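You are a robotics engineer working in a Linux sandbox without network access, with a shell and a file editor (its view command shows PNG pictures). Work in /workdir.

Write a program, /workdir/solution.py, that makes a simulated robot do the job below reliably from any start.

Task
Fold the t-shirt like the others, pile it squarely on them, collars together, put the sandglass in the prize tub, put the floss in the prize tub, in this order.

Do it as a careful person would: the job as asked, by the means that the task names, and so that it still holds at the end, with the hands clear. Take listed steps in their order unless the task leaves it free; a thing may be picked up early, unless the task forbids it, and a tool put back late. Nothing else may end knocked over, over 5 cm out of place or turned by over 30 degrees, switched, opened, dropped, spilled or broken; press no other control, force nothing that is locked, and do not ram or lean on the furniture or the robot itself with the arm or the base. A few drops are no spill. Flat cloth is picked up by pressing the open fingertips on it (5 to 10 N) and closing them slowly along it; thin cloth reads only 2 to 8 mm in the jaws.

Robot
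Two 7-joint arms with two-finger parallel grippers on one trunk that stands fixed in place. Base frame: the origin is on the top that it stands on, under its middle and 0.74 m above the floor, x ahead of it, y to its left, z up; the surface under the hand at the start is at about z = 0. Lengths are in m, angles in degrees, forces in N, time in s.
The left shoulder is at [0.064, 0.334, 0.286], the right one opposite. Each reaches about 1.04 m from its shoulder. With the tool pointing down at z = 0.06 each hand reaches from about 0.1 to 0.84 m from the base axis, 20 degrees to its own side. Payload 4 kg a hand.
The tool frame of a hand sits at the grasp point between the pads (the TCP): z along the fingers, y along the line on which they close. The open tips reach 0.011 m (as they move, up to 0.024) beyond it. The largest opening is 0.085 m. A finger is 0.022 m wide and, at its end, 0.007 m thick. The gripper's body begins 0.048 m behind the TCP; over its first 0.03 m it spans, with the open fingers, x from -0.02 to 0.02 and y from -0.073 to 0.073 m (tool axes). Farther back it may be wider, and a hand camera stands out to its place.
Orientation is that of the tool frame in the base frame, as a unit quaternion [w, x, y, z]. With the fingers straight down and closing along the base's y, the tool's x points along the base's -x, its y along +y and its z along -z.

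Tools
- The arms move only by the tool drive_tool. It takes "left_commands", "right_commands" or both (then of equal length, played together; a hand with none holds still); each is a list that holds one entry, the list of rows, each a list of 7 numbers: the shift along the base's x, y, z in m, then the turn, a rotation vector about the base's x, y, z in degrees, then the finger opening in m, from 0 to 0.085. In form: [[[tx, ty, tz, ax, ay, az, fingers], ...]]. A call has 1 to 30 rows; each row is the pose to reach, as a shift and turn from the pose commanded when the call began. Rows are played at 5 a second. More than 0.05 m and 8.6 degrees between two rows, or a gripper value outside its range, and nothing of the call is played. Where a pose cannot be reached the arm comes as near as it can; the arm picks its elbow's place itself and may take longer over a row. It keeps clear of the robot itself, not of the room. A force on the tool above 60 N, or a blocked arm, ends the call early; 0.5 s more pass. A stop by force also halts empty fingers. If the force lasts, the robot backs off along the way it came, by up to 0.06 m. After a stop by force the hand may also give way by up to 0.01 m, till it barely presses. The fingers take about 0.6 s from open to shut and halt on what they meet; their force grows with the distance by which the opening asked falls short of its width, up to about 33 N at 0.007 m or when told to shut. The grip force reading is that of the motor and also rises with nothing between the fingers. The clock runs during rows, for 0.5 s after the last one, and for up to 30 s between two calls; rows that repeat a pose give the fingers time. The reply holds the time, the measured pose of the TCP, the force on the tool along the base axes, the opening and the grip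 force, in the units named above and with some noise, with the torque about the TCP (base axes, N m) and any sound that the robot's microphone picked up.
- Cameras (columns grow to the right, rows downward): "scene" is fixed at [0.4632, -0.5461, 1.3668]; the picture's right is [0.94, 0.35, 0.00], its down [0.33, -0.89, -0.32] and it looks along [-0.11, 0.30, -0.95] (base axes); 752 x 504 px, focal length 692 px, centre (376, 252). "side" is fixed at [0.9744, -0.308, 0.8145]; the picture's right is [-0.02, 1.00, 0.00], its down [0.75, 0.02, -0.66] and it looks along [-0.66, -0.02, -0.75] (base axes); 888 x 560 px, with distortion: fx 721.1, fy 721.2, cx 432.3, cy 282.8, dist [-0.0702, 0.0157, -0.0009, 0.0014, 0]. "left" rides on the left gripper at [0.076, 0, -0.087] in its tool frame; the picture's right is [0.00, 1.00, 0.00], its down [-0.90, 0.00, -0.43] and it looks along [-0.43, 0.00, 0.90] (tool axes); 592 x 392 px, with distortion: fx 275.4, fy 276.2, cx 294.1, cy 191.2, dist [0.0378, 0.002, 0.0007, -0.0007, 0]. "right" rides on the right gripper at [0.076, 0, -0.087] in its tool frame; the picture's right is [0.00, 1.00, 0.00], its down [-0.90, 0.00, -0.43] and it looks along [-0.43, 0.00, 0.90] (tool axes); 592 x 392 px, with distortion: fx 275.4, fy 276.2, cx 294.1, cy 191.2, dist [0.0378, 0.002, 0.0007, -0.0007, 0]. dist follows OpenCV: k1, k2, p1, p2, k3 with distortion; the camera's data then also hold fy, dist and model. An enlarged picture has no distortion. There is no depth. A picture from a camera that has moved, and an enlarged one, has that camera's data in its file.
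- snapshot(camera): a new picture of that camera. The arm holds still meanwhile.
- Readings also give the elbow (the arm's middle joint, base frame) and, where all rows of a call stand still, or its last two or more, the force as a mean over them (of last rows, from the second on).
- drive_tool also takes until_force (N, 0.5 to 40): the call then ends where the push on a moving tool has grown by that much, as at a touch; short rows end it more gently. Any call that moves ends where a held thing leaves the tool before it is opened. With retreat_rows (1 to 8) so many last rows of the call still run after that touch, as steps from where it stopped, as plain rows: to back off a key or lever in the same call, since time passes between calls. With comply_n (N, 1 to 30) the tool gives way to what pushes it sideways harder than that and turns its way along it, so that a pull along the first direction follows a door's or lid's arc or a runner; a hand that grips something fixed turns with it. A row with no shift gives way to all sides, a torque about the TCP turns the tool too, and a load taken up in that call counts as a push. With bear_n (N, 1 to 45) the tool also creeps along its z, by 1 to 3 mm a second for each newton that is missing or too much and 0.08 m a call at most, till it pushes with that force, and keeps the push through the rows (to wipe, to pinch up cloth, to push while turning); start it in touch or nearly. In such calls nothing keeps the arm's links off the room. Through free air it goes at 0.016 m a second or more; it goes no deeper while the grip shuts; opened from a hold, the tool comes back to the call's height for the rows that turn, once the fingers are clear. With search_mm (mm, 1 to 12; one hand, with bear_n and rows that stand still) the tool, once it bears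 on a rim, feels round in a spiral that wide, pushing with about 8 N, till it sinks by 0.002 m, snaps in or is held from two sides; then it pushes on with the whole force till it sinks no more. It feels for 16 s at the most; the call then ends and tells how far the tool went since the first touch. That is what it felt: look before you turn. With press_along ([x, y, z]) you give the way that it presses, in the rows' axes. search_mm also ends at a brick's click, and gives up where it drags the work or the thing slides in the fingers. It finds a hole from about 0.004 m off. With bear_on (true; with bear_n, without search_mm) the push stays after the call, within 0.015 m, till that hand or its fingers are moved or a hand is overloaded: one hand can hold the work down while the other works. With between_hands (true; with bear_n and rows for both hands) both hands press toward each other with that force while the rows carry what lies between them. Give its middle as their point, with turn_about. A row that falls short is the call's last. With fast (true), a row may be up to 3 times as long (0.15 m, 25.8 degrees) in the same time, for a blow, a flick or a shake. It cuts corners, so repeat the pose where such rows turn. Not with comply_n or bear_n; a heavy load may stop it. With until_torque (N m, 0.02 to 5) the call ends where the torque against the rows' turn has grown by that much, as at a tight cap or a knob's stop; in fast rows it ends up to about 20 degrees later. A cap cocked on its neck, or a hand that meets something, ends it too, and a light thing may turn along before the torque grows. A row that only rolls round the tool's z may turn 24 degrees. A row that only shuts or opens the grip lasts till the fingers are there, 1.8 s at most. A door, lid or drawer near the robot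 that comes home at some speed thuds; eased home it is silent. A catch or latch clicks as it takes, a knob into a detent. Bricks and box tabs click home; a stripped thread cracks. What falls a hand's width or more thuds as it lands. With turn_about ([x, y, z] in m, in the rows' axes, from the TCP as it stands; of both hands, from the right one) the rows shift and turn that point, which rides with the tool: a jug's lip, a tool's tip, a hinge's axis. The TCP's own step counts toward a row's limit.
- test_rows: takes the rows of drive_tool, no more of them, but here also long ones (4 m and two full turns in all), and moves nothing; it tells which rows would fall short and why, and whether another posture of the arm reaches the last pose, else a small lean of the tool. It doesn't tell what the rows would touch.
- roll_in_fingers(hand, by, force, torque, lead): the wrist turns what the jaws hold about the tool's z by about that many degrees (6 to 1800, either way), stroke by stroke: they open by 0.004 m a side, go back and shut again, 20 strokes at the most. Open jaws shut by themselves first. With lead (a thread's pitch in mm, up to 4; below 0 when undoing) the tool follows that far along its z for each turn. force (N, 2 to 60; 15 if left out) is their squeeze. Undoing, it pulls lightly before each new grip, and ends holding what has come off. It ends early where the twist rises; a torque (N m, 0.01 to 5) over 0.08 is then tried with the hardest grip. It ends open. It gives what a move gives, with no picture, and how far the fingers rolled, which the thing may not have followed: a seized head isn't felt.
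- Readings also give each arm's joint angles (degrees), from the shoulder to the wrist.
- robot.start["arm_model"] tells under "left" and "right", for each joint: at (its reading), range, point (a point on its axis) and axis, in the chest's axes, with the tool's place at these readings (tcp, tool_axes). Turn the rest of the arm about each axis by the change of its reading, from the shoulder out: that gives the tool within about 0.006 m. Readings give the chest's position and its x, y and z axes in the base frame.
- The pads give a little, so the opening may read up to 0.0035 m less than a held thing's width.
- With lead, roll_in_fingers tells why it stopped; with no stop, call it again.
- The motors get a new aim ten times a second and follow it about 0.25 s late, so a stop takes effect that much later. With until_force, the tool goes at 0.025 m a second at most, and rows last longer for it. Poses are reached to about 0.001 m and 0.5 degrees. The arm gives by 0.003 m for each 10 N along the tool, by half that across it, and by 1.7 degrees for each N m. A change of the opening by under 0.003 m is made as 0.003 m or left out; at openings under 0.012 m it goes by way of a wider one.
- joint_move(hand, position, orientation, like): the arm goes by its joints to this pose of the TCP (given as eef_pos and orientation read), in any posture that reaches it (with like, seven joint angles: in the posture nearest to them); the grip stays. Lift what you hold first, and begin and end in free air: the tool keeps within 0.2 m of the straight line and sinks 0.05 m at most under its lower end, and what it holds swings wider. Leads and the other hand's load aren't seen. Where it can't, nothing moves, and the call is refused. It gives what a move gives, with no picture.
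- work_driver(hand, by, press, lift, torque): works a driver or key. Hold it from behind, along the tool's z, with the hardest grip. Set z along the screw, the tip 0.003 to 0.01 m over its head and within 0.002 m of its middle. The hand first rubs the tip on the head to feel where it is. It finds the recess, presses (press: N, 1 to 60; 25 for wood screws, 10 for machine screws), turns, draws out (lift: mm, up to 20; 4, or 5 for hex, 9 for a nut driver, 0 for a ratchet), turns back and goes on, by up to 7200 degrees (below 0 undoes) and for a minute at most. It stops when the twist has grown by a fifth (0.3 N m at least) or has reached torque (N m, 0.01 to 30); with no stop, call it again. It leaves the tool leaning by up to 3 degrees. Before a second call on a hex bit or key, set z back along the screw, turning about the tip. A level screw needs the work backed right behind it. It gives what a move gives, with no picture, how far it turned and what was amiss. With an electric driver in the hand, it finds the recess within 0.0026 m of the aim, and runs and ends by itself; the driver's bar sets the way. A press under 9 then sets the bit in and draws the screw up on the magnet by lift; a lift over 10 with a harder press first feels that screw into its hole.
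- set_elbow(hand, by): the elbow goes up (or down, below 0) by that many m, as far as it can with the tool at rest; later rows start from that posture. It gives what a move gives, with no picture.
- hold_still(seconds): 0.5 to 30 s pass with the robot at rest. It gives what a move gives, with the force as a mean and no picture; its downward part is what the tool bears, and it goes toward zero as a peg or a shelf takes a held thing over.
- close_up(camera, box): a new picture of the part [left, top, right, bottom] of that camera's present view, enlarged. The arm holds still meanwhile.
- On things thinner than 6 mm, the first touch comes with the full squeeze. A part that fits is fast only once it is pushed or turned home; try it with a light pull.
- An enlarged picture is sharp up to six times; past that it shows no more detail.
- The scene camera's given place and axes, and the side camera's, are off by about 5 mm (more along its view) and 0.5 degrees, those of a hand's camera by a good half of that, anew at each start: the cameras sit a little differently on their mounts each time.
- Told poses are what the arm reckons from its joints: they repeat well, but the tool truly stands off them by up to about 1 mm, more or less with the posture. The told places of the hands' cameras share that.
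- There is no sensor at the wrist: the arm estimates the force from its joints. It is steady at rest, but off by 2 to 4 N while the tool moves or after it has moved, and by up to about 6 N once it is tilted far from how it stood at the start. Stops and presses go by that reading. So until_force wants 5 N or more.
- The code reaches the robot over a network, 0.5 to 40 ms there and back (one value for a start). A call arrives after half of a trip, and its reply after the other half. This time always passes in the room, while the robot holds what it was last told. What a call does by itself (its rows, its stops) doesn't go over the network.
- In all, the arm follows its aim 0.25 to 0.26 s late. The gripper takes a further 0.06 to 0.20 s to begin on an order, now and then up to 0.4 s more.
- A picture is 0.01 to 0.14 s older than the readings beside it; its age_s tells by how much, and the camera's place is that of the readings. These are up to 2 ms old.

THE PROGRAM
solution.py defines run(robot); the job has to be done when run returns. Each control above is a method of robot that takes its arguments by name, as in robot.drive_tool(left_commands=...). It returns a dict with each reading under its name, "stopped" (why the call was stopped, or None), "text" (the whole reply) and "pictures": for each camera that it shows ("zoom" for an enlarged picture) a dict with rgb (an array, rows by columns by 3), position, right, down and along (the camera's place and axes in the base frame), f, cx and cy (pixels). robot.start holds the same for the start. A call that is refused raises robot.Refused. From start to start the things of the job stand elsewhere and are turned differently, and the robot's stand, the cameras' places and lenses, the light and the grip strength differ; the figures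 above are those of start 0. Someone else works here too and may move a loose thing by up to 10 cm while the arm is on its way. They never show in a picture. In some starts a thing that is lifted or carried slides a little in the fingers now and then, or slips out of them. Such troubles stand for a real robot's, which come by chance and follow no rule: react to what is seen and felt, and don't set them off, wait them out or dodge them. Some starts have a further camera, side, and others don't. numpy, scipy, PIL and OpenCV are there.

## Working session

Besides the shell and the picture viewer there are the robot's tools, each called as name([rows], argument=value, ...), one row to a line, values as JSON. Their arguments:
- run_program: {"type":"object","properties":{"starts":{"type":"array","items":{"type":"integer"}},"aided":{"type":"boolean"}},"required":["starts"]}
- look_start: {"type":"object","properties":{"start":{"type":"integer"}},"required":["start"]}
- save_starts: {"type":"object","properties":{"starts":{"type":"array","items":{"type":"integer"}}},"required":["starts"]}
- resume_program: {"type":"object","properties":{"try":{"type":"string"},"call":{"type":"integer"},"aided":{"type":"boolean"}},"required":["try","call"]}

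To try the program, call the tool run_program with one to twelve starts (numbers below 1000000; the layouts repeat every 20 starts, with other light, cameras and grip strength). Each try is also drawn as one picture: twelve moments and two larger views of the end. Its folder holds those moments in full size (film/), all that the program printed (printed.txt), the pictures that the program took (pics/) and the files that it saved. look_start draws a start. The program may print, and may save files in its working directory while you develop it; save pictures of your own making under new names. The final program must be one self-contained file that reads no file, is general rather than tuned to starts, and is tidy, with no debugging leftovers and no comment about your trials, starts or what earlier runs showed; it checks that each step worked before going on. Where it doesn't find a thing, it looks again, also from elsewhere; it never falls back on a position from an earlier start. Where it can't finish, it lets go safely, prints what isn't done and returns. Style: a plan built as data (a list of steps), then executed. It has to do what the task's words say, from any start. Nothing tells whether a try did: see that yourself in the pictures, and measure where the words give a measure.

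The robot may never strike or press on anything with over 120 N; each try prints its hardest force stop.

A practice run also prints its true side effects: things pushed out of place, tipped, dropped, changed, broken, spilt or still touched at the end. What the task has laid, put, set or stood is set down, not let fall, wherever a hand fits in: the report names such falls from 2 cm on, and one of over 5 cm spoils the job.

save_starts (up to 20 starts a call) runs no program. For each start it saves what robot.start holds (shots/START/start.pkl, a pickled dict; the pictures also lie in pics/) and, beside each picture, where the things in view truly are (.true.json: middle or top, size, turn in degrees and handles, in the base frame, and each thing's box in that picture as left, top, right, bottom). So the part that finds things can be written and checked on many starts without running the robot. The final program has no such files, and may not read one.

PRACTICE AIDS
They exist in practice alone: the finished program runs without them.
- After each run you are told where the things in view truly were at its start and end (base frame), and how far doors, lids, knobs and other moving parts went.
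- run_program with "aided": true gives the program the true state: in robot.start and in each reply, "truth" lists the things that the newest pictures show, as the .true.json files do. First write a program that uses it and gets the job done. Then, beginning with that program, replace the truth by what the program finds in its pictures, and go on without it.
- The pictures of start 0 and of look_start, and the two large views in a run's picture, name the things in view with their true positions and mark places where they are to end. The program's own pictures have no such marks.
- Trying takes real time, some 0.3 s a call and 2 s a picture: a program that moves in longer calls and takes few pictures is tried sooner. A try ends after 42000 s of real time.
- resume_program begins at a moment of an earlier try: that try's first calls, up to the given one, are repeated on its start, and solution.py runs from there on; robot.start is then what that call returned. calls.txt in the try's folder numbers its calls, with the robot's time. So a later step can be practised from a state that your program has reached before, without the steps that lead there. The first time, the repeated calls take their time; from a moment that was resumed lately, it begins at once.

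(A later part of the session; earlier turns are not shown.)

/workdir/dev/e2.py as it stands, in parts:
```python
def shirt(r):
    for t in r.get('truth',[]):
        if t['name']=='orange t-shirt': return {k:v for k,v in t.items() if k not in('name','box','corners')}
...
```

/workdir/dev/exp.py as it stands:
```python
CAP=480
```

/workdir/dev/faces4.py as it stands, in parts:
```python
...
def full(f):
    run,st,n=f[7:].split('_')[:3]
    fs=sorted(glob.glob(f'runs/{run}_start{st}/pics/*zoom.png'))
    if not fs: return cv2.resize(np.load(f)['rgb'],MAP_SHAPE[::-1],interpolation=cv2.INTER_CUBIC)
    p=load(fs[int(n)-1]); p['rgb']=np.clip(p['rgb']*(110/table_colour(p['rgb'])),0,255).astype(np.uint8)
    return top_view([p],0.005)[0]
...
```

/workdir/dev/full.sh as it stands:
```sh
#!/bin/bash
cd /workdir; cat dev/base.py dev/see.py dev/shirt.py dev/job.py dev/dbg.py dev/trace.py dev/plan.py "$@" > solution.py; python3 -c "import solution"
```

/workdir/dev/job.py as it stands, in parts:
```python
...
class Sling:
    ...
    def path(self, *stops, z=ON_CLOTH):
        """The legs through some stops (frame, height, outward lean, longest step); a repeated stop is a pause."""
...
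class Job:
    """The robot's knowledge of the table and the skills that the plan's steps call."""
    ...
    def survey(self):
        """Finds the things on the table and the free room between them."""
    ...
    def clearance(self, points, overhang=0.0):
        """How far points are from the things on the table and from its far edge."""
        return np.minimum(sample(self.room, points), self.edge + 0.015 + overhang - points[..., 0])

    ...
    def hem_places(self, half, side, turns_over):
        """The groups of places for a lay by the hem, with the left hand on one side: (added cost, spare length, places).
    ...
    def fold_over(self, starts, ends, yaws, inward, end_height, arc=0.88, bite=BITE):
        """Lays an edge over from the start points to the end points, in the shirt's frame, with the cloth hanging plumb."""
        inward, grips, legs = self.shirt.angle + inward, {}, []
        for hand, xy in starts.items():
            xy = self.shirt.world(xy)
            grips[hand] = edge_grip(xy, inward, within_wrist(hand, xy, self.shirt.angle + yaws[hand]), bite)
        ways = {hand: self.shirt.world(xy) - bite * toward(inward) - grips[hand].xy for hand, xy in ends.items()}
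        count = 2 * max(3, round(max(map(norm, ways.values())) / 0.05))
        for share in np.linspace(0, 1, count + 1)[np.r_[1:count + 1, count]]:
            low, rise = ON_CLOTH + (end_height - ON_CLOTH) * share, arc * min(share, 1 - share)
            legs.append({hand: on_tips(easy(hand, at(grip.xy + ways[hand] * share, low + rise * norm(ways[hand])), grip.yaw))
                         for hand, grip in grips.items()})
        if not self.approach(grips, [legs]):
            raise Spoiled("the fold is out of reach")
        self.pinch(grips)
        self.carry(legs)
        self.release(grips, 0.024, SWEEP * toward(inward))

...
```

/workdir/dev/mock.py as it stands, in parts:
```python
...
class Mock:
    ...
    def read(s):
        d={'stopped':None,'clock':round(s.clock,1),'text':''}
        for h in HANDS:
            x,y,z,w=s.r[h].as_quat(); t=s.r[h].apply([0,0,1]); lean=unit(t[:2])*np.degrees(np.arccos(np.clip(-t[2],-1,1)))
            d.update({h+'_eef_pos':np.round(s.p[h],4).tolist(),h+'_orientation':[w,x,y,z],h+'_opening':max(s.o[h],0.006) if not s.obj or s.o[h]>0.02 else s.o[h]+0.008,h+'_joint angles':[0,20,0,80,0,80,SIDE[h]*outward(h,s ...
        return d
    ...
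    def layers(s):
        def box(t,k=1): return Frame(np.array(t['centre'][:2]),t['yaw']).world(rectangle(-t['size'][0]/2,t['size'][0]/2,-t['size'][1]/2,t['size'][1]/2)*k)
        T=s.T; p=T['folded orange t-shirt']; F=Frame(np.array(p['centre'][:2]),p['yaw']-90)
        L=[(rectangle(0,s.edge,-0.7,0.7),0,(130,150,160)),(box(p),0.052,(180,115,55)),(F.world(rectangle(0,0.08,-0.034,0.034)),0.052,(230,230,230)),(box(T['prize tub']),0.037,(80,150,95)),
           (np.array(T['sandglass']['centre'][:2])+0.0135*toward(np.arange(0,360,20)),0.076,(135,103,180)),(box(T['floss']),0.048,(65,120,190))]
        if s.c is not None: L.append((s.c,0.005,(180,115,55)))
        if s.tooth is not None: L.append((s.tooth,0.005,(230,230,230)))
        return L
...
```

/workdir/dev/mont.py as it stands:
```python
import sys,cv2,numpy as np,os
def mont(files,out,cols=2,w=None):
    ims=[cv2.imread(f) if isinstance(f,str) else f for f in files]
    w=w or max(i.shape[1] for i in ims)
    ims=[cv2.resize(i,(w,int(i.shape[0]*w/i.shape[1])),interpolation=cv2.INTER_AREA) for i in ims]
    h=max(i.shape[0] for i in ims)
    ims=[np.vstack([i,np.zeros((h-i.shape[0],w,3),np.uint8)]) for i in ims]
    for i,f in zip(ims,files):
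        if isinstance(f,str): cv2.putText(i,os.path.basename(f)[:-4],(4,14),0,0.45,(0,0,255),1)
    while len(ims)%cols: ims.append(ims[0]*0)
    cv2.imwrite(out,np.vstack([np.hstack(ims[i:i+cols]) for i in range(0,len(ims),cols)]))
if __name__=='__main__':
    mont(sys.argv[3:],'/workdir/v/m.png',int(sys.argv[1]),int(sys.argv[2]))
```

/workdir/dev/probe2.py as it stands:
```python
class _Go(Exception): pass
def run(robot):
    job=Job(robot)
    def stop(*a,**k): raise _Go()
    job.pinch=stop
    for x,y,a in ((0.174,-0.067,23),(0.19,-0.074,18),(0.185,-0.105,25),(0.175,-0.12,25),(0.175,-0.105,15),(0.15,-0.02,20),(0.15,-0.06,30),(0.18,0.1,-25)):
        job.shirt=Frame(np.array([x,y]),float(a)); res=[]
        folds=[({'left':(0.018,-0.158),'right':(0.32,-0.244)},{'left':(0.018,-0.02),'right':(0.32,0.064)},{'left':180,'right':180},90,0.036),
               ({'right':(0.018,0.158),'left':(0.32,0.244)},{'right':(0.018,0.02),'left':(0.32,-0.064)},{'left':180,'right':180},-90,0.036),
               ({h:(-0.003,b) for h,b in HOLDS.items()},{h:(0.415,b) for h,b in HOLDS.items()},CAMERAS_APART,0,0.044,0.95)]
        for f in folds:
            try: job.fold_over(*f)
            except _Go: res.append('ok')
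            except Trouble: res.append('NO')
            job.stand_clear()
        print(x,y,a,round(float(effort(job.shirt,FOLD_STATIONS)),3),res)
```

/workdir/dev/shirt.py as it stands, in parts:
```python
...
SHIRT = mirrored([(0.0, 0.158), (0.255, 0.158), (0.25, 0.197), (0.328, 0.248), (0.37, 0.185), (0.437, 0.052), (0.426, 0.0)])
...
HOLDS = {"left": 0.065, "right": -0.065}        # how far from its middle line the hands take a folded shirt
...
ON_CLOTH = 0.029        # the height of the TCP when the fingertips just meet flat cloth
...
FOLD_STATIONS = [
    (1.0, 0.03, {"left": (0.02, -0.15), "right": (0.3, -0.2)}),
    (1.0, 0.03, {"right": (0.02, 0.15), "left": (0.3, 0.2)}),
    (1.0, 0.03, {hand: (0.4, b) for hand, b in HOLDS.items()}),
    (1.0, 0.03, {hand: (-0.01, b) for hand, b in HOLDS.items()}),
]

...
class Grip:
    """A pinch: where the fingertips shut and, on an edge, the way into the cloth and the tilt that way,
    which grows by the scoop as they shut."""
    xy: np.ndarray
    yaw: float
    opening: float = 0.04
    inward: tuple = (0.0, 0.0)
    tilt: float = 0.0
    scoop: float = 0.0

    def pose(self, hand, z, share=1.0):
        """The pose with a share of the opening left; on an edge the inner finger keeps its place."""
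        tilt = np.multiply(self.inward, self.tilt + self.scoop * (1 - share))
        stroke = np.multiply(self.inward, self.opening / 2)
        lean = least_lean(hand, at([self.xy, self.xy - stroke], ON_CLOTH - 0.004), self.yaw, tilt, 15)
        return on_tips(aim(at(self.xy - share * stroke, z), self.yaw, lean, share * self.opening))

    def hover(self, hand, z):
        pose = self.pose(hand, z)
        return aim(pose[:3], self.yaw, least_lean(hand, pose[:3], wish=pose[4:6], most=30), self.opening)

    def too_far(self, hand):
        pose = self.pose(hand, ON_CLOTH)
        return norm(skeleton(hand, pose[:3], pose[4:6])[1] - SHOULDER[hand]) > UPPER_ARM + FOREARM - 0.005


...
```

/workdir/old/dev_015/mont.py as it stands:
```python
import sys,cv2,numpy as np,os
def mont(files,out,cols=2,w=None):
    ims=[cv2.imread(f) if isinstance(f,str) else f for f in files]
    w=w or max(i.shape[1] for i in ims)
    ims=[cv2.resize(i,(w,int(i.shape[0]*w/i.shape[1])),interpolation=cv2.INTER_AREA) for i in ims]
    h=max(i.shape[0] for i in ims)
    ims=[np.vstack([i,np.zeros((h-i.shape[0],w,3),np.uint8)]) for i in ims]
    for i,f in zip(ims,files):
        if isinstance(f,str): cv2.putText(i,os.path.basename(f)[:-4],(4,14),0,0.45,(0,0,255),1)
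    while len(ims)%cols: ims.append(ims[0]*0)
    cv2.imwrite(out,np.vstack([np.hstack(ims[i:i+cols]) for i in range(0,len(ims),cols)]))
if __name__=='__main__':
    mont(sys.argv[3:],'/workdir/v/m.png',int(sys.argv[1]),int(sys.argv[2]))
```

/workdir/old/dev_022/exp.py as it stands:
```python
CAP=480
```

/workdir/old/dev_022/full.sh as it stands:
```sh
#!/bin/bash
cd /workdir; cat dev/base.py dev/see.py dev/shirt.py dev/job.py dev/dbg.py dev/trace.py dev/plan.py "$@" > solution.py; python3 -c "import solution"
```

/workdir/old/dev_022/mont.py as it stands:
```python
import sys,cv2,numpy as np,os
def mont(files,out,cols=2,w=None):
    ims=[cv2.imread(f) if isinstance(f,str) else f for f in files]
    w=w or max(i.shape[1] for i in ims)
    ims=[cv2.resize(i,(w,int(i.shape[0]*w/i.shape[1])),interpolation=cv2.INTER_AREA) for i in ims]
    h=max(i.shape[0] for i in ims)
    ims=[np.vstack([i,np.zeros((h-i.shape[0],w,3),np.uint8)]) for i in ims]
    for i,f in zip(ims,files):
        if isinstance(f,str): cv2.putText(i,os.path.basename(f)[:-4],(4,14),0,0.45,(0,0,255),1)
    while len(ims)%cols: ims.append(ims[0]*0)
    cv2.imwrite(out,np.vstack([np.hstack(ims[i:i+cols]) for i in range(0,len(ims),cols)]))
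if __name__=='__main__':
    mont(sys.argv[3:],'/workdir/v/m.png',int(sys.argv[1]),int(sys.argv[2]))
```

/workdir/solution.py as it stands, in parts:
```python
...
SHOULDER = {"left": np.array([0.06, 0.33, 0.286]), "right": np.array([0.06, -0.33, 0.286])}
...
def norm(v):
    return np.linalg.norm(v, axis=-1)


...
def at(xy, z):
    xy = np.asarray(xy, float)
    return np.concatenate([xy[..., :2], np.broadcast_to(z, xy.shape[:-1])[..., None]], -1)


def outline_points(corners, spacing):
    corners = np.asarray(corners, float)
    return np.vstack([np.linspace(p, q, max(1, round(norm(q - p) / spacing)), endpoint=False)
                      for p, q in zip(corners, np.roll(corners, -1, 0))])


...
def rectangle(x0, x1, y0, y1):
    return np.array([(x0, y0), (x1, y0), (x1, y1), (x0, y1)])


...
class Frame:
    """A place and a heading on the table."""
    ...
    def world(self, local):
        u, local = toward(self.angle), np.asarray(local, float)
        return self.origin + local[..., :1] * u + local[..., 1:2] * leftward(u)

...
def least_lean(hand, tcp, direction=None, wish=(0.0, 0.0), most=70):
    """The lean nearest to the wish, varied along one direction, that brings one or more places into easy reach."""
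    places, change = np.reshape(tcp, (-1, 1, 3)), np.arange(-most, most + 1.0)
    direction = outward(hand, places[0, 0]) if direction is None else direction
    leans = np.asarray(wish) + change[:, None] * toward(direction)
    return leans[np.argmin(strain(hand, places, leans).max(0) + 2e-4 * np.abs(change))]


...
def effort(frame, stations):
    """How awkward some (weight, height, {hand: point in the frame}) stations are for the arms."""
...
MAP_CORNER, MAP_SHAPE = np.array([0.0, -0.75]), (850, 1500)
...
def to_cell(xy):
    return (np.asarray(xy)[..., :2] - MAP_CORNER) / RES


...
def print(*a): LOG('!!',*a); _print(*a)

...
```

```bash
cd /workdir && python3 - <<'E'
def sub(f,a,b):
    s=open(f).read(); assert s.count(a)==1,(f,a,s.count(a)); open(f,'w').write(s.replace(a,b))
sub('dev/shirt.py','''    (1.0, 0.03, {hand: (-0.01, b) for hand, b in HOLDS.items()}),
''','''    (4.0, 0.03, {hand: (-0.025, b) for hand, b in HOLDS.items()}),
''')
sub('dev/shirt.py','''    which grows by the scoop as they shut."""''','''    which grows by the scoop as they shut. A hand close beside the other must not lean sideways to reach it."""''')
sub('dev/shirt.py','''    scoop: float = 0.0

''','''    scoop: float = 0.0
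    close_beside: bool = False

''')
sub('dev/shirt.py','''        stroke = np.multiply(self.inward, self.opening / 2)
        lean = least_lean(hand, at([self.xy, self.xy - stroke], ON_CLOTH - 0.004), self.yaw, tilt, 15)
''','''        stroke, leeway = np.multiply(self.inward, self.opening / 2), self.yaw + 90 * self.close_beside
        lean = least_lean(hand, at([self.xy, self.xy - stroke], ON_CLOTH), leeway, tilt, 15)
''')
sub('dev/job.py','''        ways = {hand: self.shirt.world(xy) - bite''','''        if len(grips) == 2 and norm(grips["left"].xy - grips["right"].xy) < 0.18:
            grips = {hand: replace(grip, close_beside=True) for hand, grip in grips.items()}
        ways = {hand: self.shirt.world(xy) - bite''')
E
dev/full.sh dev/exp.py
cat > /tmp/d.py <<'E'
import sys,os,json,glob
sys.path.insert(0,'/workdir'); sys.path.insert(0,'/workdir/dev')
os.makedirs('/tmp/900_start0',exist_ok=True); os.chdir('/tmp/900_start0')
import mock, builtins
from solution import *
import solution as S
for n in (20,21,22,23,25,27,30,32,33,34,37,39):
    m=mock.Mock(n); m.T['folded orange t-shirt']['size'][:2]=[0.18,0.218]
    job=Job(m); job.survey()
    _,_,places=next(job.hem_places(0.135,1,False))
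    pts=outline_points(SHIRT,0.01)
    builtins.print(n,[(round(c,2),np.round(F.origin,3).tolist(),F.angle,'room',round(float(job.clearance(F.world(pts)).min()),3),'span',min(round(float(norm(at(F.world((-0.025,b)),0.338)-SHOULDER[h])),3) for h,b in HOLDS.items()),round(float(effort(F,FOLD_STATIONS)),3)) for c,F in [(float(c),F) for c,F in places[:3]]])
E
python3 /tmp/d.py
```

```text
20 [(0.01, [0.2, 0.0], 0, 'room', 0.042, 'span', 0.294, 0.0), (0.01, [0.215, -0.015], 5, 'room', 0.027, 'span', 0.288, 0.0), (0.01, [0.215, 0.03], -5, 'room', 0.039, 'span', 0.275, 0.005)]
21 [(0.01, [0.23, 0.015], 0, 'room', 0.029, 'span', 0.294, 0.0), (0.01, [0.215, -0.015], 5, 'room', 0.025, 'span', 0.288, 0.0), (0.01, [0.2, -0.015], 10, 'room', 0.048, 'span', 0.282, 0.0)]
22 [(0.05, [0.23, -0.03], 0, 'room', 0.012, 'span', 0.281, 0.002), (0.06, [0.23, -0.06], 5, 'room', 0.009, 'span', 0.258, 0.015), (0.06, [0.215, -0.015], -5, 'room', 0.027, 'span', 0.286, 0.0)]
23 [(0.01, [0.2, 0.0], -5, 'room', 0.03, 'span', 0.294, 0.0), (0.01, [0.23, -0.015], 0, 'room', 0.024, 'span', 0.294, 0.0), (0.01, [0.2, 0.015], -10, 'room', 0.03, 'span', 0.282, 0.0)]
25 [(0.01, [0.185, 0.0], 0, 'room', 0.025, 'span', 0.288, 0.0), (0.02, [0.185, 0.0], -5, 'room', 0.022, 'span', 0.288, 0.0), (0.02, [0.185, 0.0], 5, 'room', 0.022, 'span', 0.288, 0.0)]
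27 [(0.06, [0.185, -0.03], 15, 'room', 0.011, 'span', 0.264, 0.01), (0.07, [0.185, -0.045], 20, 'room', 0.015, 'span', 0.254, 0.021), (0.08, [0.185, 0.0], 10, 'room', 0.002, 'span', 0.289, 0.0)]
30 [(0.12, [0.17, -0.03], 10, 'room', -0.011, 'span', 0.256, 0.021), (0.13, [0.17, -0.03], 15, 'room', -0.02, 'span', 0.258, 0.017), (0.13, [0.14, -0.015], 5, 'room', 0.001, 'span', 0.261, 0.019)]
32 [(0.02, [0.185, 0.015], -10, 'room', 0.025, 'span', 0.276, 0.005), (0.02, [0.185, 0.03], -15, 'room', 0.028, 'span', 0.264, 0.01), (0.04, [0.185, -0.015], -5, 'room', 0.018, 'span', 0.274, 0.008)]
33 [(0.0, [0.23, -0.015], 0, 'room', 0.084, 'span', 0.294, 0.0), (0.0, [0.215, 0.015], -5, 'room', 0.087, 'span', 0.288, 0.0), (0.0, [0.215, -0.015], 5, 'room', 0.072, 'span', 0.288, 0.0)]
34 [(0.01, [0.23, 0.015], 0, 'room', 0.036, 'span', 0.294, 0.0), (0.01, [0.215, -0.015], 5, 'room', 0.032, 'span', 0.288, 0.0), (0.02, [0.23, 0.06], -5, 'room', 0.041, 'span', 0.258, 0.015)]
37 [(0.04, [0.155, -0.015], 20, 'room', 0.025, 'span', 0.268, 0.008), (0.04, [0.155, 0.015], 15, 'room', 0.032, 'span', 0.269, 0.003), (0.06, [0.17, -0.03], 25, 'room', 0.03, 'span', 0.263, 0.016)]
39 [(0.02, [0.185, 0.0], 10, 'room', 0.023, 'span', 0.289, 0.0), (0.02, [0.17, -0.015], 15, 'room', 0.03, 'span', 0.271, 0.007), (0.03, [0.215, 0.015], 5, 'room', 0.017, 'span', 0.286, 0.0)]
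```

```bash
cd /workdir && cat > /tmp/e.py <<'E'
import sys,os,json,glob
sys.path.insert(0,'/workdir'); sys.path.insert(0,'/workdir/dev')
os.makedirs('/tmp/900_start0',exist_ok=True); os.chdir('/tmp/900_start0')
import mock, builtins
from solution import *
from mont import mont
ims=[]
for n,frames in ((30,[(0.17,-0.03,10),(0.14,-0.015,5),(0.162,0.002,-4),(0.189,-0.058,22),(0.15,-0.06,30),(0.125,-0.015,10),(0.185,0.011,-9),(0.2,-0.075,25)]),(27,[(0.185,-0.03,15),(0.185,-0.045,20),(0.197,-0.019,11),(0.17,-0.06,25)])):
    m=mock.Mock(n); m.T['folded orange t-shirt']['size'][:2]=[0.18,0.218]
    job=Job(m); job.survey()
    for x,y,a in frames:
        F=Frame(np.array([x,y]),a)
        im=np.full(MAP_SHAPE+(3,),120,np.uint8); im[job.room<0]=(60,60,60)
        for k,t in m.T.items():
            if k=='orange t-shirt' or 'size' not in t or 'yaw' not in t: continue
            poly=Frame(np.array(t['centre'][:2]),t['yaw']).world(rectangle(-t['size'][0]/2,t['size'][0]/2,-t['size'][1]/2,t['size'][1]/2))
            cv2.polylines(im,[to_cell(poly)[:,::-1].astype(np.int32)],True,(255,255,255),3)
        cv2.polylines(im,[to_cell(F.world(SHIRT))[:,::-1].astype(np.int32)],True,(0,140,255),4)
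        pts=outline_points(SHIRT,0.01)
        cv2.putText(im,'%s room %.3f span %.3f gap %.2f'%((x,y,a),job.clearance(F.world(pts)).min(),min(norm(at(F.world((-0.025,b)),0.338)-SHOULDER[h]) for h,b in HOLDS.items()),norm(F.world((0.486,0))-job.places['sandglass'])),(260,780),0,1.05,(0,0,0),3)
        ims.append(im[:800,250:1300])
mont(ims,'/workdir/v/m.png',4,480)
E
python3 /tmp/e.py
```

```text
(no output)
```

View /workdir/v/m.png

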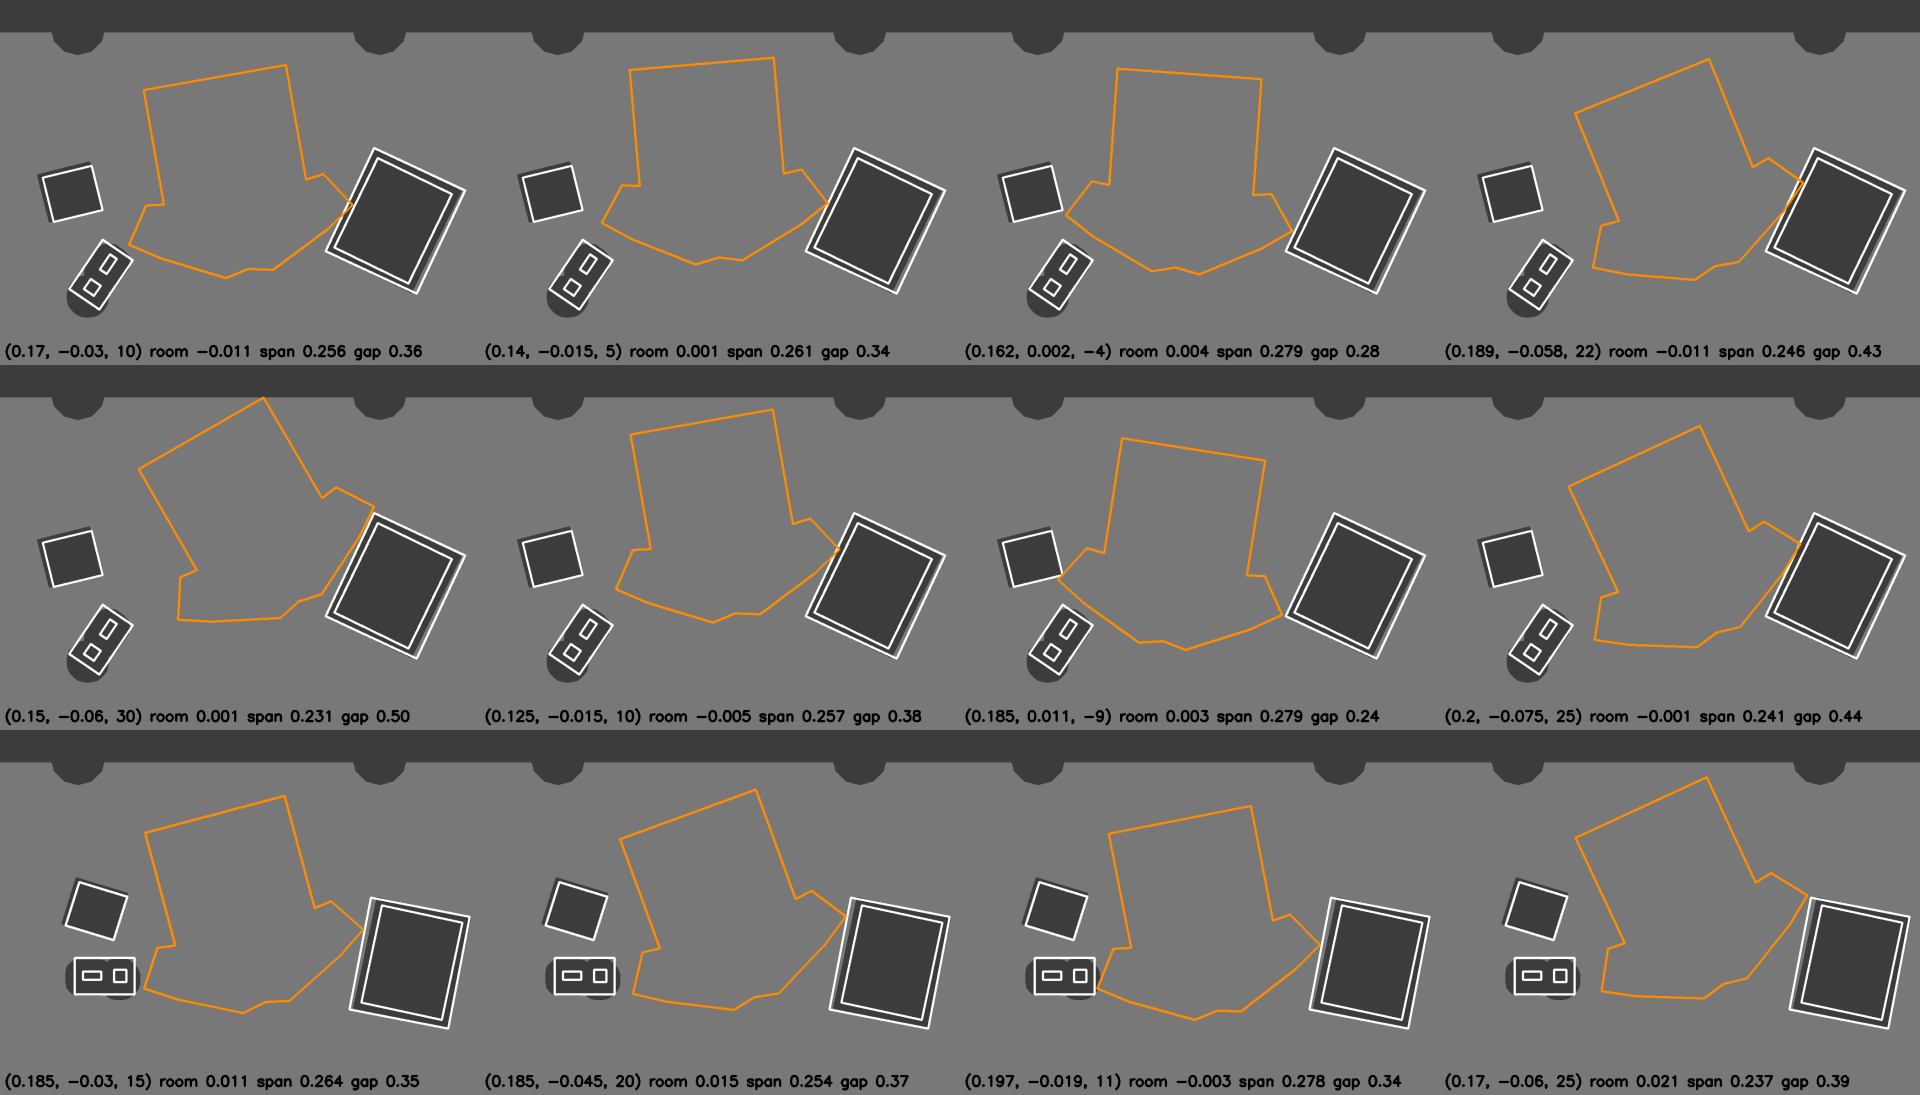

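```bash
cd /workdir && sed -i 's/(4.0, 0.03, {hand: (-0.025, b) for hand, b in HOLDS.items()}),/(4.0, 0.03, {hand: (-0.015, b) for hand, b in HOLDS.items()}),/' dev/shirt.py && dev/full.sh dev/exp.py && python3 /tmp/d.py | grep "^\(22\|27\|30\|37\)"; python3 - <<'E'
s=open('/workdir/dev/probe2.py').read()
s=s.replace("((0.174,-0.067,23),(0.19,-0.074,18),(0.185,-0.105,25),(0.175,-0.12,25),(0.175,-0.105,15),(0.15,-0.02,20),(0.15,-0.06,30),(0.18,0.1,-25))","((0.174,-0.067,23),(0.19,-0.074,18),(0.185,-0.085,25),(0.14,-0.03,5),(0.13,-0.04,0),(0.17,-0.045,10),(0.16,-0.06,5),(0.215,-0.09,25),(0.21,-0.1,15),(0.22,-0.09,0),(0.17,0.06,-20),(0.13,0.03,0),(0.2,0.07,-5))").replace("for f in folds:","for f in folds[2:]:")
open('/workdir/dev/probe2.py','w').write(s)
E
dev/full.sh dev/probe2.py
```

```text
22 [(0.05, [0.23, -0.03], 0, 'room', 0.012, 'span', 0.281, 0.002), (0.06, [0.23, -0.06], 5, 'room', 0.009, 'span', 0.258, 0.015), (0.06, [0.215, -0.015], -5, 'room', 0.027, 'span', 0.286, 0.0)]
27 [(0.06, [0.17, -0.045], 20, 'room', 0.018, 'span', 0.247, 0.027), (0.06, [0.185, -0.03], 15, 'room', 0.011, 'span', 0.264, 0.01), (0.08, [0.185, 0.0], 10, 'room', 0.002, 'span', 0.289, 0.0)]
30 [(0.11, [0.185, -0.045], 15, 'room', -0.013, 'span', 0.251, 0.019), (0.12, [0.155, -0.03], 10, 'room', -0.005, 'span', 0.251, 0.025), (0.12, [0.17, -0.045], 20, 'room', -0.012, 'span', 0.247, 0.027)]
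37 [(0.04, [0.155, -0.015], 20, 'room', 0.025, 'span', 0.268, 0.008), (0.04, [0.155, 0.015], 15, 'room', 0.032, 'span', 0.269, 0.003), (0.06, [0.17, -0.03], 25, 'room', 0.03, 'span', 0.263, 0.016)]
```

resume_program(try="022_start170", call=2)

```text
start 170: the program ran to its end; ended at 108 s after 68 calls; force stops 0; side effects: none; picture: runs/024_start170/film.png
truly, at the start (base frame, m): orange t-shirt middle [0.47, -0.033, 0.035], its own corners (two of the hem, then the upper outer ends) [[0.463, -0.077, 0.001], [0.443, -0.027, 0.002], [0.461, 0.083, 0.001], [0.528, -0.073, 0.001]], the middle of its top edge [0.471, -0.003, 0.056], 18% lying open; sandglass middle [0.63, -0.298, 0.041], turned 146.0 degrees; prize tub top [0.425, -0.341, 0.006], turned 104.0 degrees; floss middle [0.579, -0.263, 0.027], turned 146.0 degrees; prize tub middle [0.425, -0.341, 0.019], turned 104.0 degrees; white gift tray middle [0.602, -0.279, 0.006], turned 146.0 degrees
truly, at the end (base frame, m): orange t-shirt middle [0.47, -0.033, 0.035], its own corners (two of the hem, then the upper outer ends) [[0.463, -0.077, 0.001], [0.443, -0.027, 0.002], [0.461, 0.083, 0.001], [0.528, -0.073, 0.001]], the middle of its top edge [0.471, -0.003, 0.056], 18% lying open; sandglass middle [0.63, -0.298, 0.041], turned 146.0 degrees; prize tub top [0.425, -0.341, 0.006], turned 104.0 degrees; floss middle [0.579, -0.263, 0.027], turned 146.0 degrees; folded orange t-shirt middle [0.483, 0.369, 0.041], turned 66.0 degrees; folded orange t-shirt middle [0.484, 0.36, 0.02], turned 64.0 degrees; prize tub middle [0.425, -0.341, 0.019], turned 104.0 degrees; white pile board middle [0.484, 0.365, 0.005], turned 65.0 degrees; white gift tray middle [0.602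, -0.279, 0.006], turned 146.0 degrees
0.174 -0.067 23 0.091 ['ok']
0.19 -0.074 18 0.096 ['ok']
0.185 -0.085 25 0.122 ['ok']
0.14 -0.03 5 0.053 ['ok']
0.13 -0.04 0 0.109 ['ok']
0.17 -0.045 10 0.059 ['ok']
0.16 -0.06 5 0.151 ['ok']
0.215 -0.09 25 0.064 ['ok']
0.21 -0.1 15 0.138 ['ok']
0.22 -0.09 0 0.13 ['ok']
0.17 0.06 -20 0.087 ['ok']
0.13 0.03 0 0.064 ['ok']
0.2 0.07 -5 0.1 ['ok']
```

```bash
cd /workdir && echo "CAP=600" > dev/exp.py && dev/full.sh dev/exp.py && python3 dev/mock.py 20 | cut -c1-80
```

```text
20 clock 175 cpu 27 lays 5 {'lay4': (0.022, 'left', [0.27, 0.08, 0.31], 5), 'lay
20 clock 176 cpu 32 lays 5 {'lay3': (0.045, 'right', [0.33, -0.17, 0.34], 6), 'l
```

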